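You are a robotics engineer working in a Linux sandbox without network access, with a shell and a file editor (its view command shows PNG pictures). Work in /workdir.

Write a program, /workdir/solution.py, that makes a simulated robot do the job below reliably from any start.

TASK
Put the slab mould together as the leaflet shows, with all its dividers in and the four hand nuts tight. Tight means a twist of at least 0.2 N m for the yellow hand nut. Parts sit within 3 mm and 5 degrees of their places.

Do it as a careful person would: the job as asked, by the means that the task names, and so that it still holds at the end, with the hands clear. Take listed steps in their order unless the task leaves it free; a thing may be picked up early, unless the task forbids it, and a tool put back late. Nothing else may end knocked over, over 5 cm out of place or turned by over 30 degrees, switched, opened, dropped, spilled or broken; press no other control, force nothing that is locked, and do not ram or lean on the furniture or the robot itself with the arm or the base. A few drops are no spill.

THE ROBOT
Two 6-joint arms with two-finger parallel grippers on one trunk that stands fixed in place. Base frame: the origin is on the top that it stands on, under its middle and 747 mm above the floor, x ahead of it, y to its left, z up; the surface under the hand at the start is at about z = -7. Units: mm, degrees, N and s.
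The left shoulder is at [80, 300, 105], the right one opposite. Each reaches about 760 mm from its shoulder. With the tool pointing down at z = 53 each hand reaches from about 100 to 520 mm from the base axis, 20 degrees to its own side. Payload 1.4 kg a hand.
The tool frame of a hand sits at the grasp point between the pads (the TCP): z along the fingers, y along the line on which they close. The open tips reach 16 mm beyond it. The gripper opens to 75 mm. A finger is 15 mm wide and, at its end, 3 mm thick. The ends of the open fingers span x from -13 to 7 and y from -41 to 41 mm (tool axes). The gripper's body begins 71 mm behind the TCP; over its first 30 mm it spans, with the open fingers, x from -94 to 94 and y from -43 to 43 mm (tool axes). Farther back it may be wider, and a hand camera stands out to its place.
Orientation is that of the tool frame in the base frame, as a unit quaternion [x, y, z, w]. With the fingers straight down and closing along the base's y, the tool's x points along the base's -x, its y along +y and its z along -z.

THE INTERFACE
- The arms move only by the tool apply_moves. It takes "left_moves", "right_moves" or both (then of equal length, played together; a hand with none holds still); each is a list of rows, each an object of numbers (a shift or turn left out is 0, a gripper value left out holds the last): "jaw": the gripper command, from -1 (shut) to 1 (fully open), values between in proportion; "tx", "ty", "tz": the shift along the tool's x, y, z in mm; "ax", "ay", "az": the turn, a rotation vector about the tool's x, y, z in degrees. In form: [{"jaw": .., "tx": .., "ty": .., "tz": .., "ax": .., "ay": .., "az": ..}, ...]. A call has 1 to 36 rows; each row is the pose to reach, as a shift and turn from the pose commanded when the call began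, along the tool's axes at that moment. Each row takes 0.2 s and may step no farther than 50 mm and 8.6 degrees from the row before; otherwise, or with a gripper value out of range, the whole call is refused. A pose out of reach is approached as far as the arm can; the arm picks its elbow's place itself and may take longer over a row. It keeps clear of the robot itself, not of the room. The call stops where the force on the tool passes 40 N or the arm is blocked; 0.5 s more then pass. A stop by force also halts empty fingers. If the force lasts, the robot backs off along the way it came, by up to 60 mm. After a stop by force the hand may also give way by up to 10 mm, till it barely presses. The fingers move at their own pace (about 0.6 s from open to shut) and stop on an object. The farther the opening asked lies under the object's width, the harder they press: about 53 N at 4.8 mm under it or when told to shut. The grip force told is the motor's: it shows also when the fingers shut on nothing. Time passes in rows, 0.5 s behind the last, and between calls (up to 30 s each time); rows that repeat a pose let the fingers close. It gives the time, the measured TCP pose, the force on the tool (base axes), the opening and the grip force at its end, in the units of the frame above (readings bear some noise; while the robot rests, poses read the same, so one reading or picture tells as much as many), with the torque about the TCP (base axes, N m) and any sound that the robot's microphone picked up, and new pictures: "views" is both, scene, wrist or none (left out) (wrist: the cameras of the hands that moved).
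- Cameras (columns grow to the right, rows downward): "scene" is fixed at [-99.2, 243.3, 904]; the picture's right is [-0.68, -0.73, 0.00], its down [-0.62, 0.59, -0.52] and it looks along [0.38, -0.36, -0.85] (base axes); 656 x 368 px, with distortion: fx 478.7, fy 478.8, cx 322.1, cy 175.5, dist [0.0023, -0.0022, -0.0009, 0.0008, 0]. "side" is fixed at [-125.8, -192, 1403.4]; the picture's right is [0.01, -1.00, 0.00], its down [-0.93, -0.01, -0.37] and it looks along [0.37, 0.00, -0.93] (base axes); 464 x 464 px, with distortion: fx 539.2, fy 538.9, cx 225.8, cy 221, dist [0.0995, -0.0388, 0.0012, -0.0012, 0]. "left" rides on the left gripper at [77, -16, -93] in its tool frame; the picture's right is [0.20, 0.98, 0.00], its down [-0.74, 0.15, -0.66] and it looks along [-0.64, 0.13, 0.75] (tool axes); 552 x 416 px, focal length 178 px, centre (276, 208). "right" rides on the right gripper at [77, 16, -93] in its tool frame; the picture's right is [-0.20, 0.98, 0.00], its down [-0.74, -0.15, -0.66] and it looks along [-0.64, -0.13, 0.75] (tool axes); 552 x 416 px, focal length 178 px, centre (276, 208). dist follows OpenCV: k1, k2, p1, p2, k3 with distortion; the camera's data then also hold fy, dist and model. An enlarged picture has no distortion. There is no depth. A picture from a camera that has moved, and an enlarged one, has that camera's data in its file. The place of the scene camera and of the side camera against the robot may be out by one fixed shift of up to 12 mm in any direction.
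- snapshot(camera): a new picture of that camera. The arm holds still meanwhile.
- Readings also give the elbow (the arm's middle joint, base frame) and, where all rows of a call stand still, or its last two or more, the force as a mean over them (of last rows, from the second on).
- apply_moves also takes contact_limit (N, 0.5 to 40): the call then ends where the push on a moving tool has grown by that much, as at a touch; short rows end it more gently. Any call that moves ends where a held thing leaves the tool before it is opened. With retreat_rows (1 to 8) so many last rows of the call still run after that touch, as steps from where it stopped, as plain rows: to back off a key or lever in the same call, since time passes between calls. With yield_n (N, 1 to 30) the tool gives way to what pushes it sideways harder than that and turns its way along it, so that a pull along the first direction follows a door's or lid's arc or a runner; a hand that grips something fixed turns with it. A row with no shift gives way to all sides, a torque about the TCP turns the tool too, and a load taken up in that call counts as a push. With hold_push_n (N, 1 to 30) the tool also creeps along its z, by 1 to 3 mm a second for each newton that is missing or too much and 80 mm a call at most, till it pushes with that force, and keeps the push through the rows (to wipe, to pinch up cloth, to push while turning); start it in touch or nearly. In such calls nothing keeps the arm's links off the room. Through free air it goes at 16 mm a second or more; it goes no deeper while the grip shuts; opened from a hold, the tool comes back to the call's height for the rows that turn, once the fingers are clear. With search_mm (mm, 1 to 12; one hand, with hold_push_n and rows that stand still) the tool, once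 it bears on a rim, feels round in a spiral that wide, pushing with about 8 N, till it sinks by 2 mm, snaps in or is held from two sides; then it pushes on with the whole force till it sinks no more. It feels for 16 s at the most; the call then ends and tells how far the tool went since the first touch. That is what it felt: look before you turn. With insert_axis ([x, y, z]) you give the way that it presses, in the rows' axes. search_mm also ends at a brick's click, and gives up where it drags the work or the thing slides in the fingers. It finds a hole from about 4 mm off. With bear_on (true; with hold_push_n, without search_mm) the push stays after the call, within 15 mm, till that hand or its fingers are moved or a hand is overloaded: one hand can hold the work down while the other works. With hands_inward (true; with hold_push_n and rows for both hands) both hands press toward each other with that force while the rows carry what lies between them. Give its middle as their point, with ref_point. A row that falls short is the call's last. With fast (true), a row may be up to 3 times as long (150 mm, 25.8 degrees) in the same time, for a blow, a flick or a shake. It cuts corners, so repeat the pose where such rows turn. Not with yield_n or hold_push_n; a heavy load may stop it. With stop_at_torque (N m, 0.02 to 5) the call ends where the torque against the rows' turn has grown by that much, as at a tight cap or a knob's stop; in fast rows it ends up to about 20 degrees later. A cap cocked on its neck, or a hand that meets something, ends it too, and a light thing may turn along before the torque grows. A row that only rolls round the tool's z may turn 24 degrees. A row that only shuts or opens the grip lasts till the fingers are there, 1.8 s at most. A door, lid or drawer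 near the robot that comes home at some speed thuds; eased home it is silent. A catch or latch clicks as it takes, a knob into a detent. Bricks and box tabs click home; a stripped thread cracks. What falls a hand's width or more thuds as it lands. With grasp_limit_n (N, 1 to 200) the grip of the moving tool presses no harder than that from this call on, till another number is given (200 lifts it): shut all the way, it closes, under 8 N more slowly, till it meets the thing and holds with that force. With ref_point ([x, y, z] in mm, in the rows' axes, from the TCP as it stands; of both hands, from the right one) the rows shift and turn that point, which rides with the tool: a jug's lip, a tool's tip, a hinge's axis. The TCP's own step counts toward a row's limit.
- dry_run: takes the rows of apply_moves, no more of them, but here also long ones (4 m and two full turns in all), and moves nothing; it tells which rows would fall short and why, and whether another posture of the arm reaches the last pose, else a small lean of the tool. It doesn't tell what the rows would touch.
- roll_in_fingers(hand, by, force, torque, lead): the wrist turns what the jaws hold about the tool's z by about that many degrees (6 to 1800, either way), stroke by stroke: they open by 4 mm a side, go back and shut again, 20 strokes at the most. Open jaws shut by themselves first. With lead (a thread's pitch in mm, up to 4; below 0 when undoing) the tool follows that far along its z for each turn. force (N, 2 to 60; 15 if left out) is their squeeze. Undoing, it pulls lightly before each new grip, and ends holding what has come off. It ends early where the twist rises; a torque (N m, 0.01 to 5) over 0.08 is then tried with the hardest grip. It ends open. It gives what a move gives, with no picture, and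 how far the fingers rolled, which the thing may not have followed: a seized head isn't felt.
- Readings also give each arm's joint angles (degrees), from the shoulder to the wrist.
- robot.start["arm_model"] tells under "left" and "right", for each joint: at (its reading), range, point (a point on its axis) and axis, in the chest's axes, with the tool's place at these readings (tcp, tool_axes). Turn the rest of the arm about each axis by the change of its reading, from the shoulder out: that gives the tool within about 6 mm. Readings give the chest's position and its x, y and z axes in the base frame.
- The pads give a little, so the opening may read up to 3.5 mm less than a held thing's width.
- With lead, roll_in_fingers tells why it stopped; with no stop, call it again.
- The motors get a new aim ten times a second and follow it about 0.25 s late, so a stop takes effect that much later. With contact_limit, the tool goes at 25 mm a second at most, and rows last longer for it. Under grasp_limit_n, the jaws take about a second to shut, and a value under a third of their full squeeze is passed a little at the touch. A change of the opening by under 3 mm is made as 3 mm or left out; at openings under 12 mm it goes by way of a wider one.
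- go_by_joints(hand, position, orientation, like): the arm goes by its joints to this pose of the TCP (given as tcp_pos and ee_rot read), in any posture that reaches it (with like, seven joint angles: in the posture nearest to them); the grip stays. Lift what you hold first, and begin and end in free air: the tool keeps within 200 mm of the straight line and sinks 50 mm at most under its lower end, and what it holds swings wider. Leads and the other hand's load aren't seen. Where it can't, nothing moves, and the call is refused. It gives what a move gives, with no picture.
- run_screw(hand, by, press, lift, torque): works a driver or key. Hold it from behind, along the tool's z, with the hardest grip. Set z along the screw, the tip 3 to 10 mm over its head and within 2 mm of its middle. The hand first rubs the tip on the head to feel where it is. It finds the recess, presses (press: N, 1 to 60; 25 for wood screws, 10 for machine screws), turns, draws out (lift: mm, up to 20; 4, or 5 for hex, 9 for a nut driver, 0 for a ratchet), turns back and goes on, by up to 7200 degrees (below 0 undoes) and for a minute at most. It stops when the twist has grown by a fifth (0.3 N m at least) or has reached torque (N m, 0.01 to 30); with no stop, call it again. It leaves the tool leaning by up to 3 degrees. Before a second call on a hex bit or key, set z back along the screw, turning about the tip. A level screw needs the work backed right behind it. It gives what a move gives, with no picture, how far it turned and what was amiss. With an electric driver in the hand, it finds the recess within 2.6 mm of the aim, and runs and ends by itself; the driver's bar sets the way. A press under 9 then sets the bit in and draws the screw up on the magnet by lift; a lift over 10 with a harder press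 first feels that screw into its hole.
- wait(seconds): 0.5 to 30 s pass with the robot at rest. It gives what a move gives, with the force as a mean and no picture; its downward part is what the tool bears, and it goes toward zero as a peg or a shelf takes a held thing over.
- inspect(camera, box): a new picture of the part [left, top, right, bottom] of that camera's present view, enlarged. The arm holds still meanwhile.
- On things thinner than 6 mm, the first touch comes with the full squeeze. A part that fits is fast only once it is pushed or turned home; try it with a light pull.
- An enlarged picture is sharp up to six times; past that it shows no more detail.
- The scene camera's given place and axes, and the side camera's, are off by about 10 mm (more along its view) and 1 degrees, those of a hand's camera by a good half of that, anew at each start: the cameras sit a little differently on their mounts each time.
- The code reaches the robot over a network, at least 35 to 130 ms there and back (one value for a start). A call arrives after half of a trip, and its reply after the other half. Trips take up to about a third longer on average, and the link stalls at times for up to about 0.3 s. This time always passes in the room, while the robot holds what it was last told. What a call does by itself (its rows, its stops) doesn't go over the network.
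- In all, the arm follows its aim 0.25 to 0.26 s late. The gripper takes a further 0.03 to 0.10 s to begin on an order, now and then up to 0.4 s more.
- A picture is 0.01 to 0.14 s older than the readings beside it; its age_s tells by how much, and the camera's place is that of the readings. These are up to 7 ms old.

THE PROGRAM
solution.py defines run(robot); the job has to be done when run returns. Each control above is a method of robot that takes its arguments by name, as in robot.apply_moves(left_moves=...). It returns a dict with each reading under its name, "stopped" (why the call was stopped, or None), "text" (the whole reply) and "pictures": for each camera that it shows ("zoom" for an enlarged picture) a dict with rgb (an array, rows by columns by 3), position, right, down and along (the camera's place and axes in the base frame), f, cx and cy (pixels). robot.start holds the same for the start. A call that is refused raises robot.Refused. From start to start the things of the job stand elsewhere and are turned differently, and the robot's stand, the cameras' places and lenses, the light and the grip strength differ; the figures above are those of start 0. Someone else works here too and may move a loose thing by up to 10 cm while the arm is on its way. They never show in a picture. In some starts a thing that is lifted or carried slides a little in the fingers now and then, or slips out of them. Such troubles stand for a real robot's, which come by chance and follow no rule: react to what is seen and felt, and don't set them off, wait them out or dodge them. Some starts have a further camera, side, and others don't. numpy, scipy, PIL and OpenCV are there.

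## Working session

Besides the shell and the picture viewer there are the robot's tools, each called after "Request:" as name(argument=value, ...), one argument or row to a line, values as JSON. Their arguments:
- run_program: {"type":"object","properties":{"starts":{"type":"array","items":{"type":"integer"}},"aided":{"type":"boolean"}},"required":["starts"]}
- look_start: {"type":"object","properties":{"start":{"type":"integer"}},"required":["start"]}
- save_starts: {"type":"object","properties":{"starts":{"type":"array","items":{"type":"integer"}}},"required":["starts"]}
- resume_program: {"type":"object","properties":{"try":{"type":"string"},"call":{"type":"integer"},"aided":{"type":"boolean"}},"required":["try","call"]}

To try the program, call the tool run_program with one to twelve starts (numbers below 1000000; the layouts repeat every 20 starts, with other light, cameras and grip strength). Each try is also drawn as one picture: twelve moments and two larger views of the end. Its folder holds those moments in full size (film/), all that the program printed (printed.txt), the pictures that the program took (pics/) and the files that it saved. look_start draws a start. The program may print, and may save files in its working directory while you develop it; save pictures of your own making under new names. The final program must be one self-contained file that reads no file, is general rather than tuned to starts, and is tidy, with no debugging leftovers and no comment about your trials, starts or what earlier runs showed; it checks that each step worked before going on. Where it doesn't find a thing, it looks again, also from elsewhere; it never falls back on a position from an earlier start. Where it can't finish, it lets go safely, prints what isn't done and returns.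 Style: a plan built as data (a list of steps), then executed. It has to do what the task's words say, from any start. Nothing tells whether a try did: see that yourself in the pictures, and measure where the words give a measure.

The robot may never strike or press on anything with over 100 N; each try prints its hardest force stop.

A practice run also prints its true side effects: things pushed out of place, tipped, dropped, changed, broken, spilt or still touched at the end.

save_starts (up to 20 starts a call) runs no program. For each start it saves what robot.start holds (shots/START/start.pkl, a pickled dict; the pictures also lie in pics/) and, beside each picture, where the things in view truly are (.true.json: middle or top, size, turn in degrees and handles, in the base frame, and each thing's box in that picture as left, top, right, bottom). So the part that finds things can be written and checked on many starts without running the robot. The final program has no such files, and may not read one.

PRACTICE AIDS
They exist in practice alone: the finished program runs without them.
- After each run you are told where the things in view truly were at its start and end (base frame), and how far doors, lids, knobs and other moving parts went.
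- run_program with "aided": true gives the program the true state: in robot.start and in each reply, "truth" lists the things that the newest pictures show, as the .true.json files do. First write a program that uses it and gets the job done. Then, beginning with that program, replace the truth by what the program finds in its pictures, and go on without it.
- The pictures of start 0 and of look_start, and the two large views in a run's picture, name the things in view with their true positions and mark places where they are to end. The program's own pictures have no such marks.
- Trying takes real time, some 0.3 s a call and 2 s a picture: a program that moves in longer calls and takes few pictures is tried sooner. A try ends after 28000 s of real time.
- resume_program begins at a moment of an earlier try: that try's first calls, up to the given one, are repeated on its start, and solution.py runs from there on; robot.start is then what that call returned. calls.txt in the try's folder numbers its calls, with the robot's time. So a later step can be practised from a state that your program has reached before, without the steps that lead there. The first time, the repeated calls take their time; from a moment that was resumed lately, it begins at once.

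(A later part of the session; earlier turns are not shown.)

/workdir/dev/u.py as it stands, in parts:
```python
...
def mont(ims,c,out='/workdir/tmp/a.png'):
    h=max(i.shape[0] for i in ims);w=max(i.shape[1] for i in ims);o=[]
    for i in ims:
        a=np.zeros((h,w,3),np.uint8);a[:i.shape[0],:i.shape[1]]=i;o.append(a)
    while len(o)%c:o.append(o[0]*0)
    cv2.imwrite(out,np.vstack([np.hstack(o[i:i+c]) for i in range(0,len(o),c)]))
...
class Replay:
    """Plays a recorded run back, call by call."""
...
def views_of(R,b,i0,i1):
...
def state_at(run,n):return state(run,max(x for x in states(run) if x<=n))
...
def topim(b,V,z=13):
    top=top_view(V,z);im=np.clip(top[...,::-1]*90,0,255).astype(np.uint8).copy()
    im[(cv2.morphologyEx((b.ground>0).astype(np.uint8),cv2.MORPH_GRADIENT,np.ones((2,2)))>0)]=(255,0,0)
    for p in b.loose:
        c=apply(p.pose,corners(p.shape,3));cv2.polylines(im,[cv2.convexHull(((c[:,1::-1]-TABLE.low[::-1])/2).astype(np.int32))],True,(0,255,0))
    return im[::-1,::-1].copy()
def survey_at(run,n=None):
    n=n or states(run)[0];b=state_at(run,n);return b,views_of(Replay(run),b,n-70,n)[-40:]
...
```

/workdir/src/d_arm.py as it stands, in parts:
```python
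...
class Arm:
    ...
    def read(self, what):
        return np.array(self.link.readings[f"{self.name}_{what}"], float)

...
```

```bash
cd /workdir && cat src/i_handle.py src/j_nuts.py src/k_run.py
```

```text
# ---------------------------------------------------------------- picking up and putting in

def close_up(shape):
    return FINGERTIPS if shape is NUT else AHEAD


def sight(bench, arm, shape, guess, doubt):
    """Sees a part and the mould in the same pictures, so that the arm's errors drop out.

    Gives the mould's pose and the part's fit. The guess is a function of the mould's pose.
    """
    part = Body(shape, guess(bench.plate))
    views = arm.look(close_up(shape))
    hidden = screened(views, [part, Body(STUD_SET, bench.plate)])
    mould = fit_pose(hidden, bench.mould(), bench.plate, resting_cov(views[0], bench.plate, 1.5, 0.4))
    note("mould", hidden, bench.mould(), mould, untwist(inv(bench.plate) @ mould.pose))
    if mould.support < 0.45:
        raise Trouble("the mould is not where it was")
    views = screened(views + bench.onlookers(arm, mould.pose, [part]),
                     [Body(b.shape, mould.pose @ b.pose) for b in bench.mould()])
    fit = fit_pose(views, [Body(shape, HERE)], guess(mould.pose), doubt, search=len(views))
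    note("sight", views, [Body(shape, HERE)], fit, untwist(inv(guess(mould.pose)) @ fit.pose))
    bench.plate = standing(between(bench.plate, mould.pose, 0.2), 0)
    return mould.pose, fit


class Hold:
    """A part in a hand."""

    def __init__(self, bench, arm, part, grasp, in_tool):
        self.bench, self.arm, self.part, self.grasp = bench, arm, part, grasp
        self.in_tool = self.clamped(in_tool)
        self.plate = bench.plate

    def clamped(self, in_tool):
        """The nearest pose in which the part lies flat between the pads."""
        free = pose(tool_pose((0, 0, 0), yaw_of(self.grasp @ turn(z=90)) - 90)[:3, :3])
        off = untwist(inv(free) @ self.grasp @ in_tool @ free) * (1, 0, 1, 0, 1, 0)
        return inv(self.grasp) @ free @ twist(off) @ inv(free)

    def pose(self):
        return self.arm.tool() @ self.in_tool

    def tool_for(self, T, rise=0.0):
        return T @ shift(z=rise) @ inv(self.in_tool)

    def gripped(self):
        width = 2 * self.part.shape.high[1]
        return max(width - 4.5, 0.6) < self.arm.opening() < width + 3.5

    def check_grip(self):
        if not self.gripped():
            raise Slipped(f"the {self.part.kind.name} is not between the fingers")

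    def sight(self):
        """Sees anew how the part sits in the fingers and where the mould is."""
        self.check_grip()
        tool, guess = self.arm.tool(), self.clamped(self.in_tool)
        doubt = carried(inv(guess) @ shift(z=7), spread(3, 0.5, 3, 0.3, 4, 0.3))
        self.plate, fit = sight(self.bench, self.arm, self.part.shape, lambda _: tool @ guess, doubt)
        note("held", fit.support, untwist(self.grasp @ inv(tool) @ fit.pose))
        if fit.support < 0.45:
            raise Trouble(f"the {self.part.kind.name} can't be made out in the fingers")
        self.in_tool = inv(tool) @ fit.pose

    def ends(self, seat):
        return end_offsets(self.part.shape, inv(self.plate @ seat) @ self.pose())


def see_part(bench, arm, part):
    """Where a standing part appears from the hand's present place; its distance follows from its level."""
    views = screened(arm.look(close_up(part.shape)), bench.bodies(part))
    for mm, degrees in ((3, 1.5), (9, 15 if part.shape is NUT else 4)):
        fit = fit_pose(views, [Body(part.shape, HERE)], part.pose, resting_cov(views[0], part.pose, mm, degrees))
        note("part", views, [Body(part.shape, HERE)], fit, untwist(inv(part.pose) @ fit.pose))
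        if fit.support > (0.7 if part.shape is NUT else 0.55):
            break
    else:
        raise Trouble(f"the {part.kind.name} is not where it was")
    top = fit.pose @ shift(z=part.shape.high[2])
    ray = top[:3, 3] - views[0].pose[:3, 3]
    top[:3, 3] += 0.7 * (part.pose[2, 3] - fit.pose[2, 3]) * ray / ray[2]
    level = standing(part.pose, part.pose[2, 3])
    return standing(top, top[2, 3]) @ inv(level) @ part.pose @ shift(z=-part.shape.high[2])


def pick(bench, part, hop):
    arm, kind, skew = hop.arm, part.kind, inv(part.pose) @ hop.start
    grasp = skew @ hop.grasp
    arm.jaw = open_for(kind)
    bench.travel(arm, arm.joints_for(hover_rise(kind) @ part.pose @ grasp))
    for _ in range(3):
        seen = see_part(bench, arm, part)
        moved = norm((seen - part.pose)[:2, 3])
        part.pose = shift(z=part.pose[2, 3] - seen[2, 3]) @ seen
        arm.slide(hover_rise(kind) @ seen @ grasp)
        if moved < 6:
            break
    arm.slide(shift(z=3) @ seen @ grasp)
    if arm.settle(seen @ grasp, 1.2, 2) > 5:
        raise Trouble(f"something keeps the fingers from the {kind.name}")
    bench.hold = hold = Hold(bench, arm, part, hop.grasp, inv(arm.tool()) @ seen @ skew)
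    arm.grip(0)
    note("gripped", arm.opening(), untwist(hop.grasp @ hold.in_tool))
    hold.check_grip()
    lift(hold)
    return hold


def lift(hold):
    here = hold.pose()
    clear = hold.bench.relief(hold.part).clearing(hold.part.shape, standing(here, hold.part.pose[2, 3]))
    hold.arm.slide(shift(z=max(clear - here[2, 3], 0)) @ hold.arm.tool(), mm=10)
    hold.check_grip()


def carry(hold, goal):
    """Brings the held part over its goal, clear of what stands round it."""
    bench, arm, part = hold.bench, hold.arm, hold.part
    rise = bench.relief(part).clearing(part.shape, goal) - goal[2, 3]
    posture = arm.joints_for(hold.tool_for(goal, rise))
    if slack(posture) < -3:
        raise Trouble(f"the {part.kind.name} sits in the fingers so that it can't reach its goal")
    bench.travel(arm, np.clip(posture, JOINT_LOW, JOINT_HIGH), apply(hold.in_tool, hull_points(part.shape)), part)
    hold.check_grip()


def release(hold):
    arm, kind = hold.arm, hold.part.kind
    here = arm.relax()
    arm.grip(open_for(kind) - 4)
    hold.bench.hold = None
    arm.slide(hover_rise(kind) @ here)


def shake(way, degrees):
    return way + np.outer((-1.0) ** np.arange(len(way)), DITHER[0]) * degrees / DITHER[0, 0]


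def feel_in(hold, goal, top, bottom, sway):
    """Lowers the held part from one height over its goal to another, swaying so that its ends find their way in."""
    share = np.linspace(0, 1, 30)
    fade = sway * np.minimum(1, 5 * np.minimum(share + 0.1, 1 - share))
    x, y, yaw = fade * np.sin(2 * np.pi * np.outer((3, 7, 5), share))
    yaw *= np.degrees(0.7 / hold.part.shape.high[0])
    places = hinge(2, yaw, np.c_[x, y, top + (bottom - top) * share])
    way = hold.arm.line(*hold.tool_for(goal @ places))
    hold.arm.follow([*shake(way, 0.3), way[-1]])


def enter(hold, seat, sway, bias):
    """Lines the held part up over its seat and starts it in. Tells whether both its ends went in."""
    arm, mouth = hold.arm, hold.part.kind.entry - seat[2, 3]
    arm.settle(hold.tool_for(hold.plate @ seat, mouth + 5), 0.8, 2)
    hold.sight()
    note("lined up", hold.ends(seat).ravel())
    feel_in(hold, hold.plate @ seat @ shift(*bias), mouth + 2, mouth - 8, sway)
    hold.sight()
    note("at mouth", (hold.ends(seat) - (0, 0, mouth)).ravel(), arm.read("wrist_force"))
    return hold.ends(seat)[:, 2].max() < mouth - 3.5


def push_home(hold, seat):
    """Lowers the part, shaking it gently, till it goes no deeper. Tells whether it is seated."""
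    arm = hold.arm
    before, height = np.inf, hold.ends(seat)[:, 2].mean()
    while height < before - 1.5:
        way = arm.line(hold.tool_for(hold.plate @ seat, max(height - 12, -5)), mm=1.2)
        arm.follow([*shake(np.r_[way, [way[-1]] * 3], 0.35), way[-1]])
        hold.check_grip()
        before, height = height, hold.ends(seat)[:, 2].mean()
        note("down", hold.ends(seat).ravel(), arm.read("wrist_force"))
    hold.sight()
    note("end", hold.ends(seat).ravel())
    return np.abs(hold.ends(seat)).max() < SEATED_WITHIN + 0.4


def insert(hold, seat):
    hold.sight()
    for sway, answer in ((0.7, 0), (0.7, 0), (1.0, 0.6), (0.4, 0), (1.2, 0.4), (0.7, 0.8), (1.8, 0)):
        bias = -answer * np.clip(hold.ends(seat).mean(0)[:2], -2.5, 2.5)
        if enter(hold, seat, sway, bias) and (push_home(hold, seat) or push_home(hold, seat)):
            return
    raise Trouble(f"the {hold.part.kind.name} does not go into its seat")


def set_down(hold, goal):
    arm = hold.arm
    rise = RACK_TOP - RACK_FLOOR + 2 if goal[2, 3] == RACK_FLOOR else 8
    arm.settle(hold.tool_for(goal, rise), 1.0, 2)
    feel_in(hold, goal, rise, -4, 0.1 * rise - 0.8)
    note("set down", untwist(inv(goal) @ hold.pose()))
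    hold.part.pose = standing(hold.pose(), goal[2, 3])


def confirm_seated(bench, hop, part, seat):
    """Makes sure that a part that has been let go is in its seat, and counts it to the mould."""
    doubt = spread(1, 1, 1, 3, 3, 5) if part.shape is NUT else spread(0.5, 0.5, 0.5, 0.5, 0.2, 0.3)
    plate, fit = sight(bench, hop.arm, part.shape, lambda mould: mould @ seat, doubt)
    note("left", end_offsets(part.shape, inv(plate @ seat) @ fit.pose).ravel())
    if fit.support < 0.45 or not is_seated(part.shape, inv(plate @ seat) @ fit.pose):
        raise Trouble(f"the {part.kind.name} does not show in its seat")
    bench.loose.remove(part)
    bench.seated[part.kind.name, hop.seat] = Body(part.shape, seat)


def fetch(bench, kind):
    """Brings a part over a free seat, regrasping it on the way if need be. Gives the hold and the last hop."""
    for _ in range(6):
        part, (hop, *_) = bench.choose(kind)
        note("hop", kind.name, hop.arm.name, untwist(hop.grasp @ turn(y=180)), hop.seat, hop.goal[:3, 3])
        bench.tried += [hop.start @ hop.grasp, hop.goal @ hop.grasp]
        hold = pick(bench, part, hop)
        carry(hold, hop.goal)
        if hop.seat is not None:
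            return hold, hop
        set_down(hold, hop.goal)
        release(hold)
    raise Trouble(f"the {kind.name} gets no nearer to its seat")


def fit_part(bench, kind):
    """Puts one more wall, divider or bar into its seat."""
    hold, hop = fetch(bench, kind)
    seat = inv(bench.plate) @ hop.goal
    insert(hold, seat)
    release(hold)
    confirm_seated(bench, hop, hold.part, seat)


# ---------------------------------------------------------------- the hand nuts

HAND_NUT = KINDS["hand nut"]
RUNNING_GRIP, SNUG_TWIST, FINAL_TWIST = 15, 0.15, 0.38


def arc(first, last, step):
    return np.linspace(first, last, int(abs(last - first) / step) + 2)[1:]


def start_nut(bench, kind):
    """Puts one more nut on its stud and gives it a first turn."""
    hold, hop = fetch(bench, kind)
    arm, seat = hop.arm, inv(bench.plate) @ hop.goal
    mouth = kind.entry - seat[2, 3]
    hold.sight()
    for sway in (0.3, 0.8, 1.2, 1.8):
        arm.settle(hold.tool_for(hold.plate @ seat, mouth + 4), 0.8, 2)
        hold.sight()
        note("lined up", hold.ends(seat).ravel())
        feel_in(hold, hold.plate @ seat, mouth + 2, THREAD_START - 3, sway)
        note("at mouth", (hold.ends(seat) - (0, 0, mouth)).ravel(), arm.read("wrist_force"))
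        x, y, z = hold.ends(seat).mean(0)
        if np.hypot(x, y) < 2.5 and z < THREAD_START + 1.7:
            break
    else:
        raise Trouble("the hand nut does not go onto its stud")
    places = hold.plate @ seat @ hinge(2, arc(0, -230, 7))
    reach = leeway(arm.joints_for(np.array([hold.tool_for(places, rise) for rise in (0, 26)]))).min(0)
    places = places[:max(1, np.argmin(np.r_[reach > 1, False]))]
    arm.follow(arm.joints_for(hold.tool_for(places, z - 3.5)) + arm.trim)
    note("! turned", len(places) * 7, z, (inv(places[-1]) @ hold.pose())[:3, 3], arm.twist_on(places[-1]))
    release(hold)
    confirm_seated(bench, hop, hold.part, inv(hold.plate) @ places[-1] @ shift(z=THREAD_START))


class Spanner:
    """A hand that turns a nut on its stud, stroke by stroke. Turns are counted about the seat's z axis."""

    def __init__(self, bench, index):
        self.bench, self.seat = bench, HAND_NUT.seats[index]
        self.place = bench.plate @ self.seat
        self.nut = inv(self.seat) @ bench.seated.pop((HAND_NUT.name, index)).pose
        self.arm, self.grasp, self.first, self.last = self.best_stroke()
        bench.tried.append(self.tool_at(self.first))

    def best_stroke(self):
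        yaws = np.arange(0, 360, 5)
        places = np.array([self.place @ hinge(2, yaws, (0, 0, z)) for z in (0, 30)])
        options = []
        for arm, (grasp, cost) in itertools.product(self.bench.arms, grasps_of(HAND_NUT._replace(period=360))):
            q = arm.joints_for(places @ grasp)
            free = np.fmin(leeway(q), reach_left(q) / 4).min(0)
            for span in (180, 120, 60):
                least = ndimage.minimum_filter1d(free, span // 5 + 5, mode="wrap")
                middle = yaws[least.argmax()]
                if least.max() > 1:
                    first, last = middle + span / 2, middle - span / 2
                    dislike = dislike_of(self.place @ turn(z=first) @ grasp, self.bench.tried)
                    options.append((cost + dislike + 6 / least.max() + 900 / span, arm, grasp, first, last))
        relief = self.bench.relief()
        for _, arm, grasp, first, last in sorted(options, key=lambda option: option[0]):
            if all(relief.admits(arm, self.place @ turn(z=yaw) @ grasp, open_for(HAND_NUT))
                   for yaw in arc(first + 20, last, 10)):
                return arm, grasp, first, last
        raise Trouble("no hand can turn a nut on this stud")

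    def tool_at(self, yaw, rise=0.0):
        return self.place @ hinge(2, yaw, (0, 0, self.nut[2, 3] / 2 + rise)) @ self.grasp

    def turned(self):
        middle = (self.first + self.last) / 2
        return middle + wrap(yaw_of(inv(self.place) @ self.arm.tool() @ inv(self.grasp)) - middle)

    def look(self):
        plate, fit = sight(self.bench, self.arm, NUT, lambda mould: mould @ self.seat @ self.nut,
                           spread(0.4, 0.4, 2.5, 1, 1, 12))
        if fit.support < 0.5:
            raise Trouble("the hand nut is not on its stud")
        self.place = plate @ self.seat
        off = inv(self.place) @ fit.pose
        self.nut = shift(z=max(off[2, 3], 0)) @ turn(z=yaw_of(off))
        note("nut", fit.support, off[:3, 3], off[:2, 2] * 57)

    def turn_to(self, yaw, step, rise=0.0, rest=0, **options):
        yaws = np.r_[arc(self.turned(), yaw, step), [yaw] * rest]
        stop = self.arm.send(forward(self.arm.side, self.arm.joints_for(self.tool_at(yaws, rise))), **options)
        if stop and "torque" not in stop:
            raise Trouble(stop)
        return stop

    def take(self, force):
        """Swings the open hand back and shuts it between the nut's lobes."""
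        self.turn_to(self.first + 10 - (self.first + 10 - yaw_of(self.nut)) % 60, 18, fast=True)
        if not 21 < self.arm.grip(0, force) < 29:
            raise Slipped("the hand nut is not between the fingers")

    def let_go(self):
        self.nut = shift(z=self.nut[2, 3]) @ turn(z=self.turned())
        self.arm.relax()
        self.arm.grip(open_for(HAND_NUT))

    def run_down(self):
        """One light stroke. Tells whether the nut began to bear."""
        self.take(RUNNING_GRIP)
        push = 2.5 * (self.nut[2, 3] > THREAD_START - 1.5)
        snug = self.turn_to(self.last, 7, -push, stop_at_torque=SNUG_TWIST)
        note("stroke", self.turned() - self.first, self.arm.twist_on(self.place), self.arm.opening())
        self.let_go()
        return bool(snug)

    def draw_up(self):
        """One slow stroke with the full grip, which ends once the nut is tight. Gives the last twist."""
        self.take(200)
        twists = [0.0]
        for yaw in arc(self.turned(), self.last, 4):
            self.arm.follow(self.arm.joints_for(self.tool_at([yaw] * 3)))
            twists.append(self.arm.twist_on(self.place))
            if min(twists[-2:]) > FINAL_TWIST or twists[-1] > 1.25 * FINAL_TWIST:
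                break
        note("! draw", np.array(twists[1:]), self.turned() - yaw)
        self.let_go()
        return twists[-1]

    def close_in(self):
        self.look()
        yaw = self.turned()
        self.arm.slide(self.tool_at(yaw, 27), self.tool_at(yaw))

    def tighten(self):
        arm = self.arm
        arm.jaw = open_for(HAND_NUT)
        self.bench.travel(arm, arm.joints_for(self.tool_at(self.first, 27)))
        self.close_in()
        snug, slips = self.nut[2, 3] < 1.5, 0
        for stroke in range(1, 4500 // int(self.first - self.last)):
            try:
                if snug:
                    twist_now = self.draw_up()
                    if twist_now > FINAL_TWIST:
                        break
                    snug = twist_now > SNUG_TWIST
                else:
                    snug = self.run_down()
            except Slipped:
                note("! slipped")
                slips += 1
                if slips > 2:
                    raise
                arm.slide(shift(z=27) @ arm.relax())
                arm.grip(open_for(HAND_NUT))
                self.close_in()
            if snug or stroke % 4 == 0:
                self.look()
        else:
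            raise Trouble("the hand nut does not get tight")
        arm.slide(self.tool_at(self.turned(), 27))
        self.look()
        note("! tight", self.nut[2, 3], stroke)
        if self.nut[2, 3] > SEATED_WITHIN:
            raise Trouble("the hand nut is stuck above the clamp bar")


def tighten_nut(bench, index):
    spanner = Spanner(bench, index)
    note("hop tighten nut", spanner.arm.name, untwist(spanner.grasp @ turn(y=180)), spanner.first - spanner.last)
    try:
        spanner.tighten()
    finally:
        bench.seated[HAND_NUT.name, index] = Body(NUT, spanner.seat @ spanner.nut)


# ---------------------------------------------------------------- the plan

Step = namedtuple("Step", "words action arguments")
TRIES = 5


def put_in(bench, kind, count):
    """Sees to it that so many parts of this kind are in."""
    if len(kind.seats) - len(bench.free_seats(kind)) < count:
        (start_nut if kind is HAND_NUT else fit_part)(bench, kind)


def hands_clear(bench):
    for arm in bench.arms:
        bench.park(arm)


PLAN = [
    Step("find the base plate and learn the arms' errors", Bench.learn, ()),
    Step("find the parts", Bench.survey, ()),
    *(Step(f"put in {kind.name} {n + 1}", put_in, (kind, n + 1))
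      for kind in KINDS.values() for n in range(len(kind.seats))),
    *(Step(f"tighten hand nut {n + 1}", tighten_nut, (n,)) for n in (0, 3, 1, 2)),
    *(Step(f"check that hand nut {n + 1} is still tight", tighten_nut, (n,)) for n in (2, 3, 0, 1)),
    Step("take the hands away", hands_clear, ()),
]


def put_back(hold):
    """Returns a held part to where it was taken from; failing that, lowers it onto what lies beneath."""
    try:
        lift(hold)
        carry(hold, hold.part.pose)
        set_down(hold, hold.part.pose)
    except Trouble:
        if hold.gripped():
            drop = np.arange(5, hold.pose()[2, 3] + 10, 5)
            hold.arm.send([shift(z=-z) @ hold.arm.aim for z in drop], contact_limit=6)
    release(hold)


def let_go(bench):
    """Leaves both hands empty and out of the way."""
    if bench.hold and bench.hold.gripped():
        with contextlib.suppress(Trouble):
            put_back(bench.hold)
    bench.hold = None
    for arm in bench.arms:
        with contextlib.suppress(Trouble):
            arm.back_off(CRUISE + 30)
        with contextlib.suppress(Trouble):
            bench.park(arm)


def carry_out(bench, step):
    """Does a step; after a trouble it lets go, looks the table over again and tries anew."""
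    bench.tried = []
    for attempt in range(TRIES):
        try:
            if attempt and bench.ground is not None:
                bench.survey(aside=7.0 * attempt - 17)
            step.action(bench, *step.arguments)
            dump(bench, step.words)
            return True
        except Trouble as trouble:
            print(f"{step.words}: {trouble}")
            note("! TROUBLE", bench.link.readings["time"], trouble)
            let_go(bench)
    return False


def run(robot):
    bench = Bench(robot)
    for done, step in enumerate(PLAN):
        if not carry_out(bench, step):
            print("Not done: " + "; ".join(left.words for left in PLAN[done:]) + ".")
            return
    print("The slab mould is together and its four hand nuts are tight.")
```

```bash
cd /workdir && cat dev/u.py dev/rec.py dev/m2.py dev/build.py dev/ed.py dev/sh.py dev/ctx.sh
```

```text
import sys,glob,pickle,json,time
for _f in sorted(glob.glob('/workdir/src/[a-y]_*.py')): exec(compile(open(_f).read(),_f,'exec'))
np.set_printoptions(suppress=True,linewidth=170,precision=2)
def load(path):
    d=json.load(open(path+'.json'));d['rgb']=cv2.imread(path+'.png')[:,:,::-1].copy();return View(d)
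def mont(ims,c,out='/workdir/tmp/a.png'):
    h=max(i.shape[0] for i in ims);w=max(i.shape[1] for i in ims);o=[]
    for i in ims:
        a=np.zeros((h,w,3),np.uint8);a[:i.shape[0],:i.shape[1]]=i;o.append(a)
    while len(o)%c:o.append(o[0]*0)
    cv2.imwrite(out,np.vstack([np.hstack(o[i:i+c]) for i in range(0,len(o),c)]))
def img(v,k=1,gamma=1): return np.clip(cv2.resize((v.rgb[:,:,::-1]/255)**gamma*255,None,fx=k,fy=k,interpolation=cv2.INTER_CUBIC),0,255).astype(np.uint8)
def dots(im,px,col=(0,255,0),k=1,r=10):
    for p in px:
        if np.abs(p).max()<5000:cv2.circle(im,tuple(np.round(((p+.5)*k-.5)*16).astype(int).tolist()),r,col,-1,cv2.LINE_AA,4)
    return im
def draw(v,bodies,X,im=None,k=1,txt=None):
    if im is None: im=img(v,k)
    e=Edges(v,bodies,X)
    if len(e.points):
        pl,st=e.candidates(3,2);ok=np.abs(pl).min(1)<.8
        dots(im,e.pixels[ok],(0,255,0),k);dots(im,e.pixels[~ok],(0,0,255),k)
    if txt:cv2.putText(im,txt,(3,14),0,.5,(0,255,255),1)
    return im
def rect(v,X,z,x0,x1,y0,y1,k,axes=(0,1,2)):
    A,B=np.meshgrid(np.arange(x0,x1,1/k),np.arange(y1,y0,-1/k));P=np.zeros(A.shape+(3,));P[...,axes[0]]=A;P[...,axes[1]]=B;P[...,axes[2]]=z
    px=v.project(apply(X,P));return (v.colours(px)[:,:,::-1]*v.shows(px,0)[...,None]).astype(np.uint8).copy()
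def bundle(groups,make,g,free,rounds=3,pri=None):
    """groups: list of [views,X]; make(g)->Shape with the same cut topology."""
    g=np.array(g,float)
    for it in range(rounds):
        sh=make(g);B=[Body(sh,np.eye(4))];H=np.eye(len(free))*1e-2;b=np.zeros(len(free));dc=[];sup=[]
        for j in free:
            e=g.copy();e[j]+=.01;dc.append([(c2-c)/.01 for c,c2 in zip(cuts(sh),cuts(make(e)))])
        for G in groups:
            f=fit_pose(G[0],B,G[1],spread(2,2,2,1,1,1),search=False);G[1]=f.pose;sup.append(f.support);A=[];r=[];w=[]
            for v in G[0]:
                e=Edges(v,B,G[1])
                if not len(e.points):continue
                m,J=e.offsets(G[1]);gap,wt=nearest_steps(*e.candidates(4,3),m,1.5 if it<rounds-2 else .8)
                Jg=np.stack([(J[:,:3]*np.stack([np.interp(e.points[:,a],cuts(sh)[a],d[a]) for a in range(3)],1)).sum(1) for d in dc],1)
                A.append(np.c_[J,Jg]);r.append(gap);w.append(wt)
            if not A:continue
            A,r,w=map(np.concatenate,(A,r,w));M=A.T@(A*w[:,None]);y=A.T@(w*r);K=M[6:,:6]@inv(M[:6,:6]+np.eye(6)*1e-2)
            H+=M[6:,6:]-K@M[:6,6:];b+=y[6:]-K@y[:6]
        g[free]+=np.linalg.solve(H,b);print(g,round(np.mean(sup),3))
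    print('sd',np.sqrt(np.diag(inv(H))));return g
def cuts(sh): return [np.unique(sh.boxes[:,a].round(6)) for a in range(3)]
def pv(l): return View(list(l['pics'].values())[0])
def grid(im,x0,y1,k,st=5):
    for a in range(-1000,1000,st):
        X=int(round((a-x0)*k));Y=int(round((y1-a)*k))
        if 0<=X<im.shape[1]:im[::5,X]=(255,0,0);cv2.putText(im,str(a),(X,10),0,.35,(0,255,0))
        if 0<=Y<im.shape[0]:im[Y,::5]=(255,0,0);cv2.putText(im,str(a),(0,Y),0,.35,(0,255,0))
    return im
class Replay:
    """Plays a recorded run back, call by call."""
    class Refused(Exception):pass
    def __init__(s,run):
        s.dir=glob.glob(f'/workdir/runs/{run}*')[0];s.start,s.log=pickle.load(open(s.dir+'/log.pkl','rb'));s.i=0
        fs=sorted(glob.glob(s.dir+'/pics/*.png'),key=lambda f:int(f.split('/')[-1].split('_')[0]))
        idx=[i for i,l in enumerate(s.log) if l[2].get('pictures')];s.files=dict(zip(idx,fs[-len(idx):]))
    def get(s,i):
        r=dict(s.log[i][2])
        if i in s.files:r['pictures']={c:dict(p,rgb=cv2.imread(s.files[i])[:,:,::-1].copy()) for c,p in r['pictures'].items()}
        return r
    def __getattr__(s,name):
        def f(**k):
            assert s.log[s.i][0]==name,(s.i,s.log[s.i][0],name);s.i+=1;return s.get(s.i-1)
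        return f
def offline_arm(name,d):
    a=Arm.__new__(Arm);a.name=name;a.side=SIDES[name];a.given_mount=d['mount'];a.errors=d['errors'];a.errors_cov=d['cov'];a.sightings=[(s,shift(z=3)@c,w) for s,c,w in d['sightings']];a.tips=list(d['tips']);a.jaw=75.;a.calibrate();return a
def survey(run):
    R=Replay(run);S=pickle.load(open(R.dir+'/survey.pkl','rb'));arms={n:offline_arm(n,S[n]) for n in SIDES};V=[]
    for n,a in arms.items():
        for i,st,op in S[n]['V']:
            v=View(list(R.get(i)['pictures'].values())[0]);v.state,v.opening,v.arm=st,op,a;a.place_view(v);V.append(v)
    for a in arms.values():
        a.cast=colour_cast([v for v in V[::2] if v.arm is a],S['plate'])
        for v in V:
            if v.arm is a:v.rgb/=a.cast
    return R,S,arms,V
import gzip
def state(run,n):
    d=pickle.load(gzip.open(f'/workdir/runs/{run}/state_{n}.gz'));b=Bench.__new__(Bench);b.arms=[]
    for x in d['arms']:a=Arm.__new__(Arm);a.__dict__.update(x);b.arms.append(a)
    for a in b.arms:a.calibrate()
    b.plate=d['plate'];b.seated={k:Body(KINDS[k[0]].shape,v) for k,v in d['seated'].items()};b.loose=[Part(KINDS[n],p) for n,p in d['loose']]
    b.rack_slots=d['rack_slots'];b.ground=d['ground'].astype(np.float32);b.bare=d['bare'];b.camera_shifts=d.get('camera_shifts',{});b.hold=None;b.tried=[];return b
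def views_of(R,b,i0,i1):
    class L:readings=dict(R.start)
    V=[]
    for a in b.arms:a.link=L
    for i in range(i1):
        if i>=i0 and R.log[i][0] in('snapshot','inspect') and R.log[i][1]['camera'] in SIDES:
            a=b.arms[R.log[i][1]['camera']=='right'];v=View(list(R.get(i)['pictures'].values())[0]);v.state,v.opening,v.call=a.state(),a.opening(),i;v.rgb/=a.cast;a.place_view(v);V.append(v)
        elif R.log[i][0] not in('snapshot','inspect'):L.readings.update(R.log[i][2])
    return V
def states(run):return sorted(int(x.split('_')[-1][:-3]) for x in glob.glob(f'/workdir/runs/{run}/state_*.gz'))
def state_at(run,n):return state(run,max(x for x in states(run) if x<=n))
def note(*a):print('   ',*[np.round(x,2) if isinstance(x,(float,np.ndarray)) else (f'sup {x.support:.2f} n {x.count}' if isinstance(x,Fit) else '' if isinstance(x,list) else x) for x in a])
def calls(run,i0,i1):
    R=Replay(run)
    for i in range(i0,min(i1,len(R.log))):
        n,k,r=R.log[i]
        if n in('snapshot','inspect'):continue
        for s in SIDES:
            if s+'_moves' in k:print(i+1,s[0],len(k[s+'_moves']),r.get('time'),r.get(s+'_tcp_pos'),r.get(s+'_joint angles'),r.get(s+'_grip_width'),r.get(s+'_wrist_force'),r.get('stopped') or r.get('refused') or '')
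def topim(b,V,z=13):
    top=top_view(V,z);im=np.clip(top[...,::-1]*90,0,255).astype(np.uint8).copy()
    im[(cv2.morphologyEx((b.ground>0).astype(np.uint8),cv2.MORPH_GRADIENT,np.ones((2,2)))>0)]=(255,0,0)
    for p in b.loose:
        c=apply(p.pose,corners(p.shape,3));cv2.polylines(im,[cv2.convexHull(((c[:,1::-1]-TABLE.low[::-1])/2).astype(np.int32))],True,(0,255,0))
    return im[::-1,::-1].copy()
def survey_at(run,n=None):
    n=n or states(run)[0];b=state_at(run,n);return b,views_of(Replay(run),b,n-70,n)[-40:]
def aims_of(run):
    R=Replay(run);rd=lambda r,s:pose(Rotation.from_quat(r[s+'_ee_rot']).as_matrix(),r[s+'_tcp_pos']);A={s:rd(R.start,s) for s in SIDES}
    for i,(n,k,r) in enumerate(R.log):
        for s in SIDES:
            if s+'_moves' in k and 'refused' not in r:
                W=np.array([A[s]@twist([row[a] for a in ('tx','ty','tz','ax','ay','az')]) for row in k[s+'_moves']])
                A[s]=rd(r,s) if r['stopped'] or 'out of reach' in r['text'] else W[-1]
                yield i+1,s,backward(SIDES[s],W),np.delete(r[s+'_joint angles'],2),r

# ======== DEV ONLY ========
import pickle as _pk, time as _time, traceback as _tb
np.set_printoptions(suppress=True,precision=2,linewidth=170)
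class Rec:
    def __init__(s,robot):
        s.robot=robot;s.start=robot.start;s.Refused=robot.Refused;s.log=[];s.t0=_time.time()
        s.first=s.strip(robot.start)
    def strip(s,r):
        o=dict(r)
        if r.get('pictures'):o['pictures']={c:{k:v for k,v in p.items() if k!='rgb'} for c,p in r['pictures'].items()}
        return o
    def __getattr__(s,name):
        def f(**k):
            try:r=getattr(s.robot,name)(**k)
            except s.robot.Refused as e:
                s.log.append((name,k,{'refused':str(e)}));print('#',len(s.log),'REFUSED',e);raise
            s.log.append((name,k,s.strip(r)))
            if name not in('snapshot','inspect'):
                ex=[l for l in r['text'].split('\n') if not l.startswith(('left_','right_','chest','time','truth','head')) and 'joints allow' not in l]
                if ex:note('#',r.get('time'),ex)
            return r
        return f
    def save(s):
        _pk.dump((s.first,s.log),open('log.pkl','wb'));_pk.dump(FITS,open('fits.pkl','wb'));print('real s',round(_time.time()-s.t0),'cpu',round(_time.process_time()),'calls',len(s.log))
def run(robot):
    global REC
    REC=Rec(robot)
    try: dev_main(REC)
    except Exception: print(_tb.format_exc()[-330:]);LOGF.write('0 trace '+_tb.format_exc().replace('\n',' | ')+'\n');LOGF.flush()
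    finally: REC.save()
_View_init=View.__init__
def _vi(s,p):_View_init(s,p);s.call=len(REC.log)-1
View.__init__=_vi
def _shape(sh):
    for k in ('PLATE','STUD_SET','LONG_WALL','SHORT_WALL','LONG_DIVIDER','SHORT_DIVIDER','CLAMP_BAR','NUT'):
        if globals()[k] is sh:return k
    return sh.boxes
def note(*a):
    o=[];imgs=B=None
    for x in a:
        if isinstance(x,Fit):o.append(f'sup {x.support:.2f} n {x.count}'+(f' sd {np.sqrt(np.diag(x.cov))}' if not a[0].startswith('mould') else ''));FITS.append((len(REC.log),a[0],x.pose,imgs,B))
        elif isinstance(x,list) and x and isinstance(x[0],View):imgs=[(v.call,v.pose,[(_shape(s.shape),s.pose) for s in v.screens]) for v in x]
        elif isinstance(x,list) and x and isinstance(x[0],Body):B=[(_shape(s.shape),s.pose) for s in x]
        else:o.append(str(np.round(x,2)) if isinstance(x,(float,np.ndarray)) else str(x))
    LOGF.write(' '.join([str(len(REC.log)),*o]).replace('\n','')+'\n');LOGF.flush()
LOGF=open('notes.txt','w')
FITS=[]
def dump(b,tag):
    if b.ground is None:return
    d=dict(camera_shifts=b.camera_shifts,fixed=b.link.fixed_cameras,plate=b.plate,seated={k:v.pose for k,v in b.seated.items()},loose=[(p.kind.name,p.pose) for p in b.loose],rack_slots=b.rack_slots,ground=b.ground.astype(np.float16),bare=b.bare,
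      arms=[{k:v for k,v in a.__dict__.items() if k!='link'} for a in b.arms])
    import gzip;_pk.dump(d,gzip.open(f'state_{len(REC.log)}.gz','wb'));_pk.dump(FITS,open('fits.pkl','wb'));note('=== STATE',tag,b.link.readings['time'])
def restore(robot,path):
    import gzip;d=_pk.load(gzip.open(path));b=Bench.__new__(Bench);b.link=Link.__new__(Link);b.link.robot=robot;b.link.readings=dict(robot.start);b.link.fixed_cameras=d.get('fixed',['scene']);b.arms=[]
    b.link.act('wait',seconds=.5)
    for x in d['arms']:a=Arm.__new__(Arm);a.__dict__.update(x);a.link=b.link;a.cast=x['cast'] if 'cast' in x else np.median(x['greys'],0);b.arms.append(a)
    b.plate=d['plate'];b.seated={k:Body(KINDS[k[0]].shape,v) for k,v in d['seated'].items()};b.loose=[Part(KINDS[n],p) for n,p in d['loose']]
    b.rack_slots=d['rack_slots'];b.ground=d['ground'].astype(np.float32);b.bare=d['bare'];b.tried=[];b.camera_shifts=d.get('camera_shifts',{});b.hold=None;return b
def dev_main(robot):
    if 'STATE' not in globals():return real_run(robot)
    b=restore(robot,STATE)
    for step in PLAN[2+len(b.seated):]:
        if not carry_out(b,step):break
import sys,glob
s=''.join(open(f).read() for f in sorted(glob.glob('/workdir/src/[a-y]_*.py')))
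if len(sys.argv)>1:
    s=s.replace('\ndef run(robot):','\ndef real_run(robot):')+open('/workdir/dev/rec.py').read()+''.join(open(a).read() if a.endswith('.py') else a+'\n' for a in sys.argv[1:])
compile(s,'solution.py','exec');open('/workdir/solution.py','w').write(s);print(len(s.split('\n')),'lines')
def sub(f,a,b):
    f='/workdir/src/'+f;s=open(f).read();assert s.count(a)==1,(f,s.count(a),a);open(f,'w').write(s.replace(a,b))
def cut(f,a,b,new):
    f='/workdir/src/'+f;s=open(f).read();i=s.index(a);j=s.index(b,i) if b else len(s);open(f,'w').write(s[:i]+new+s[j:])
exec(open('/workdir/dev/u.py').read())
# sh.py RUN name:call[:viewidx,..] ...
R=Replay(sys.argv[1]);F=pickle.load(open(R.dir+'/fits.pkl','rb'));ims=[]
def body(s,p):return Body(globals()[s] if isinstance(s,str) else Shape(None,s),p)
def fit_at(name,n):
    f=[f for f in F if f[0]==n and f[1].startswith(name)][-1];V=[]
    for call,P,sc in f[3]:
        v=View(list(R.get(call)['pictures'].values())[0]);v.pose=P;v.screens=[body(*s) for s in sc];V.append(v)
    return V,[body(*b) for b in f[4]],f[2]
if len(sys.argv)>2:
  for a in sys.argv[2:]:
    name,n,*sel=a.split(':');V,B,X=fit_at(name,int(n))
    ims+=[draw(v,B,X,txt=a) for j,v in enumerate(V) if not sel or str(j) in sel[0]]
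  mont(ims,3 if len(ims)>4 or len(ims)==3 else 2)
# ctx.sh RUN PATTERN before after [nth]
f=/workdir/runs/$1/notes.txt; grep -v " mould" $f > /tmp/n.txt; n=$(grep -n "$2" /tmp/n.txt | sed -n "${5:-1}p" | cut -d: -f1); echo "== $1 $2"; sed -n "$((n-$3>0?n-$3:1)),$((n+$4))p" /tmp/n.txt | cut -c1-230 | sed 's/ sd \[[^]]*\]//; s/  */ /g'
```

```bash
cd /workdir && cat dev/pl.py dev/pert.py dev/fake.py; ls tmp/bench_* | head -30; ls runs | tail -30; df -h /workdir | tail -1
```

```text
exec(open('/workdir/dev/u.py').read())
import os
def note(*a):pass
def first_state(run):return sorted(int(x.split('_')[-1][:-3]) for x in glob.glob(f'runs/{run}/state_*.gz'))[0]
def survey_of(run):
    if run<'012':
        R,S,arms,V=survey(run);b=Bench.__new__(Bench);b.arms=list(arms.values());b.plate=S['plate']
    else:
        n=first_state(run);b=state(run,n);V=views_of(Replay(run),b,0,n)[-40:]
    b.seated={};b.rack_slots=[];b.tried=[];b.loose=[];return b,V
def bench_for(run):
    f=f'tmp/bench_{run}.pkl'
    if not os.path.exists(f):
        b,V=survey_of(run);b.read_survey(V)
        pickle.dump(([{k:v for k,v in a.__dict__.items() if k!='link'} for a in b.arms],b.plate,[(p.kind.name,p.pose) for p in b.loose],b.rack_slots,b.ground,b.bare),open(f,'wb'))
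    b=Bench.__new__(Bench);b.seated={};b.tried=[];b.arms=[]
    A,b.plate,l,b.rack_slots,b.ground,b.bare=pickle.load(open(f,'rb'));b.loose=[Part(KINDS[n],p) for n,p in l]
    for x in A:a=Arm.__new__(Arm);a.__dict__.update(x);b.arms.append(a)
    return b
def desc(h):
    yaw,lean,pitch=Rotation.from_matrix(h.grasp[:3,:3]).as_euler('ZXY',degrees=True)
    return f"{h.arm.name[0]}{wrap(180-pitch):.0f}"+(f"@{norm(h.grasp[:2,3]):.0f}" if 9<norm(h.grasp[:2,3]) else '')+('' if h.seat is not None else f">({h.goal[0,3]:.0f},{h.goal[1,3]:.0f})")
def plan_all(b,quiet=False):
    o=[]
    for k in KINDS.values():
        while b.free_seats(k):
            try:p,hops=b.choose(k)
            except Trouble as e:
                p=[p for p in b.loose if p.kind is k][0];seat=b.free_seats(k)[0];o.append(f'FAIL:{k.name}{p.pose[:3,3].round()}')
            else:
                seat=hops[-1].seat;sk=bool(np.abs(hops[0].start-p.pose).max()>1e-3)
                if not quiet or sk:o.append(sk*f'SKEW{rotvec(inv(p.pose)@hops[0].start).round()}'+''.join(map(desc,hops)))
            b.loose.remove(p);b.seated[k.name,seat]=Body(k.shape,k.seats[seat])
        if not quiet:o.append('|')
    return o
ALL='011_start0 018_start41 011_start2 018_start43 010_start4 010_start5 011_start6 018_start47 011_start8 018_start49 018_start50 018_start51 011_start12 018_start53 011_start14 010_start15 011_start16 011_start17 010_start18 018_start59'.split()
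if __name__=='__main__':
  for run in (ALL[int(sys.argv[1])::2] if len(sys.argv[1])==1 else sys.argv[1:]):
    b=bench_for(run);t=time.time();print(run[4:],len(b.loose),'edge',TABLE.xy[(b.ground[:,750]<200).nonzero()[0].max(),0,0],*plan_all(b),round(time.time()-t),'s',flush=True)
import sys;half=int(sys.argv[1]);seeds=[int(s) for s in sys.argv[2].split(',')];sel=sys.argv[3:];__name__='x'
exec(open('/workdir/dev/pl.py').read())
# perturbs joint offsets and the stand of the robot against the table
def home(a):return (forward(a.side,HOME+a.errors[6:12])-forward(a.side,HOME))[:3,3]
def perturbed(run,seed):
    b=bench_for(run);rng=np.random.default_rng(seed*100+ALL.index(run))
    if seed:
      d=rng.uniform(-1,1,3)*(4,4,8)
      for a in b.arms:
        a.errors=a.errors.copy();h=home(a);a.errors[6:12]=rng.normal(size=6)*(.5,.3,.4,2.8,1.7,3);a.errors[:3]+=d+h-home(a)
    return b
if half<2:
 for run in (sel or ALL[half::2]):
  for seed in seeds:
    b=perturbed(run,seed);t=time.time()
    print(run[4:],seed,*plan_all(b,quiet=seed>0),round(time.time()-t),'s',flush=True)
# dry run of the logic with an ideal fake robot and fake vision: fake.py STATE
import sys,os;os.makedirs('/workdir/tmp/f',exist_ok=True);STATE=os.path.abspath(sys.argv[1]);os.chdir('/workdir/tmp/f')
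exec(compile(open('/workdir/solution.py').read(),'/workdir/solution.py','exec'))
import gzip;D=_pk.load(gzip.open(STATE))
class Fake:
    class Refused(Exception):pass
    def __init__(s):s.T={a['name']:a['aim'] for a in D['arms']};s.w=dict(left=30,right=30);s.n=0;s.t=0;s.start=s.r()
    def r(s,stop=None):
        o=dict(stopped=stop,text='',time=s.t)
        for n,T in s.T.items():o.update({n+'_tcp_pos':T[:3,3],n+'_ee_rot':Rotation.from_matrix(T[:3,:3]).as_quat(),n+'_joint angles':np.insert(backward(SIDES[n],T),2,0),n+'_grip_width':s.w[n],n+'_wrist_force':np.zeros(3),n+'_moment':[0,0,.5]})
        return o
    def wait(s,**k):return s.r()
    def apply_moves(s,**k):
        for n in SIDES:
            P=np.eye(4);rows=k.get(n+'_moves',[]);f=3 if k.get('fast') else 1
            for r in rows:
                Q=twist([r[a] for a in ('tx','ty','tz','ax','ay','az')]);d=untwist(inv(P)@Q);assert norm(d[:3])<50*f and norm(d[3:])<8.6*f,d;P=Q
                s.w[n]=(r['jaw']+1)*37.5 or (2*B.hold.part.shape.high[1] if B.hold else 25);s.t+=.2
            s.T[n]=s.T[n]@P
        if 'stop_at_torque' in k:s.n+=1
        return s.r('torque' if 'stop_at_torque' in k and s.n%5==0 else None)
def sight(bench,arm,shape,guess,doubt):
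    T=guess(bench.plate).copy()
    if doubt[5,5]>100:T[2,3]=max(BAR_TOP,T[2,3]-2)
    return bench.plate,Fit(T,doubt,1.,99)
_ph=push_home
def push_home(*a):_ph(*a);return True
def see_part(b,a,p):return p.pose
Bench.survey=lambda *a,**k:None
REC=Rec(Fake());B=restore(REC,STATE)
for step in PLAN[2+len(B.seated):]:
    if not carry_out(B,step):break
print('end',step.words,round(REC.robot.t))
tmp/bench_010_start15.pkl
tmp/bench_010_start18.pkl
tmp/bench_010_start4.pkl
tmp/bench_010_start5.pkl
tmp/bench_011_start0.pkl
tmp/bench_011_start12.pkl
tmp/bench_011_start14.pkl
tmp/bench_011_start16.pkl
tmp/bench_011_start17.pkl
tmp/bench_011_start2.pkl
tmp/bench_011_start6.pkl
tmp/bench_011_start8.pkl
tmp/bench_018_start41.pkl
tmp/bench_018_start43.pkl
tmp/bench_018_start47.pkl
tmp/bench_018_start49.pkl
tmp/bench_018_start50.pkl
tmp/bench_018_start51.pkl
tmp/bench_018_start53.pkl
tmp/bench_018_start59.pkl
017_start49
017_start50
017_start51
017_start53
017_start59
018_start41
018_start43
018_start47
018_start49
018_start50
018_start51
018_start53
018_start59
019_start41
020_start51
021_start60
021_start61
021_start62
021_start63
021_start64
021_start65
021_start66
021_start68
021_start72
021_start73
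021_start76
021_start78
022_start64
023_start64
023_start76
/dev/vda        252G  9.4G   72G  12% /
```

```bash
cd /workdir && cat > tmp/t1.py <<'E'
exec(open('/workdir/dev/u.py').read())
ims=[]
for run,n in (('021_start63',None),('021_start63',1172),('021_start60',1046),('021_start68',1271),('021_start73',1177),('021_start72',None)):
    if n is None: b,V=survey_at(run)
    else:
        b=state_at(run,n);V=views_of(Replay(run),b,n-75,n)[-40:]
    print(run,n,len(V),V[0].call,V[-1].call)
    ims.append(topim(b,V,4.))
mont(ims,2)
E
python3 tmp/t1.py; grep -n "TROUBLE\|mould at" runs/021_start6[038]/notes.txt runs/021_start73/notes.txt | cut -c1-200
```

```text
021_start63 None 40 79 138
021_start63 1172 40 1111 1170
021_start60 1046 40 981 1040
021_start68 1271 40 1206 1265
021_start73 1177 40 1112 1171
021_start72 None 40 79 138
runs/021_start60/notes.txt:1:140 ! mould at 0.97 0.81 [-0.45 -0.97 -1.23 -0.33  0.3   0.15]
runs/021_start60/notes.txt:561:968 ! TROUBLE 1016.1 the right arm fell short
runs/021_start60/notes.txt:563:1046 ! TROUBLE 1111.2 the mould is not to be seen
runs/021_start60/notes.txt:564:1114 ! TROUBLE 1175.1 the mould is not to be seen
runs/021_start60/notes.txt:565:1182 ! TROUBLE 1238.3 the mould is not to be seen
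runs/021_start60/notes.txt:566:1250 ! TROUBLE 1301.0 the mould is not to be seen
runs/021_start63/notes.txt:1:140 ! mould at 0.99 0.84 [-0.34 -1.08 -0.34 -0.17 -0.14  0.05]
runs/021_start63/notes.txt:617:1043 ! TROUBLE 1090.8 the hand nut is not where it was
runs/021_start63/notes.txt:618:1108 ! mould at 0.91 0.72 [ 0.07  0.38 -0.03 -0.35  0.06 -0.15]
runs/021_start63/notes.txt:620:1108 ! TROUBLE 1159.2 no way was found to bring a hand nut to its seat
runs/021_start63/notes.txt:621:1172 ! mould at 0.86 0.74 [ 0.23  0.   -0.25  0.05  0.06  0.17]
runs/021_start63/notes.txt:623:1172 ! TROUBLE 1232.0 no loose hand nut is to be seen
runs/021_start63/notes.txt:624:1236 ! mould at 0.84 0.75 [ 0.14 -0.79 -0.58 -0.23  0.04 -0.04]
runs/021_start63/notes.txt:626:1236 ! TROUBLE 1297.0 no loose hand nut is to be seen
runs/021_start63/notes.txt:627:1300 ! mould at 0.88 0.59 [0.46 2.05 0.6  0.07 0.07 0.07]
runs/021_start63/notes.txt:629:1300 ! TROUBLE 1361.4 no loose hand nut is to be seen
runs/021_start68/notes.txt:1:140 ! mould at 0.96 0.87 [-0.09 -1.22 -0.62 -0.55  0.04 -0.14]
runs/021_start68/notes.txt:397:707 ! TROUBLE 681.7 the right arm can't reach there
runs/021_start68/notes.txt:398:771 ! mould at 0.86 0.66 [-0.31 -0.12 -0.42  0.04  0.08  0.05]
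runs/021_start68/notes.txt:592:1056 ! TROUBLE 1012.3 the hand nut is not where it was
runs/021_start68/notes.txt:593:1122 ! mould at 0.88 0.67 [ 0.31 -0.81 -0.33 -0.01 -0.05 -0.19]
runs/021_start68/notes.txt:640:1193 ! TROUBLE 1165.2 the right arm fell short
runs/021_start68/notes.txt:642:1271 ! TROUBLE 1253.3 the mould is not to be seen
runs/021_start68/notes.txt:643:1339 ! TROUBLE 1312.2 the mould is not to be seen
runs/021_start68/notes.txt:644:1407 ! TROUBLE 1370.3 the mould is not to be seen
runs/021_start68/notes.txt:645:1475 ! TROUBLE 1427.6 the mould is not to be seen
runs/021_start73/notes.txt:1:140 ! mould at 0.94 0.87 [-0.35 -0.37 -0.29 -0.13 -0.03  0.03]
runs/021_start73/notes.txt:646:1099 ! TROUBLE 1121.0 the right arm fell short
runs/021_start73/notes.txt:648:1177 ! TROUBLE 1211.1 the mould is not to be seen
runs/021_start73/notes.txt:649:1245 ! TROUBLE 1272.5 the mould is not to be seen
runs/021_start73/notes.txt:650:1313 ! TROUBLE 1333.0 the mould is not to be seen
runs/021_start73/notes.txt:651:1381 ! TROUBLE 1393.3 the mould is not to be seen
```

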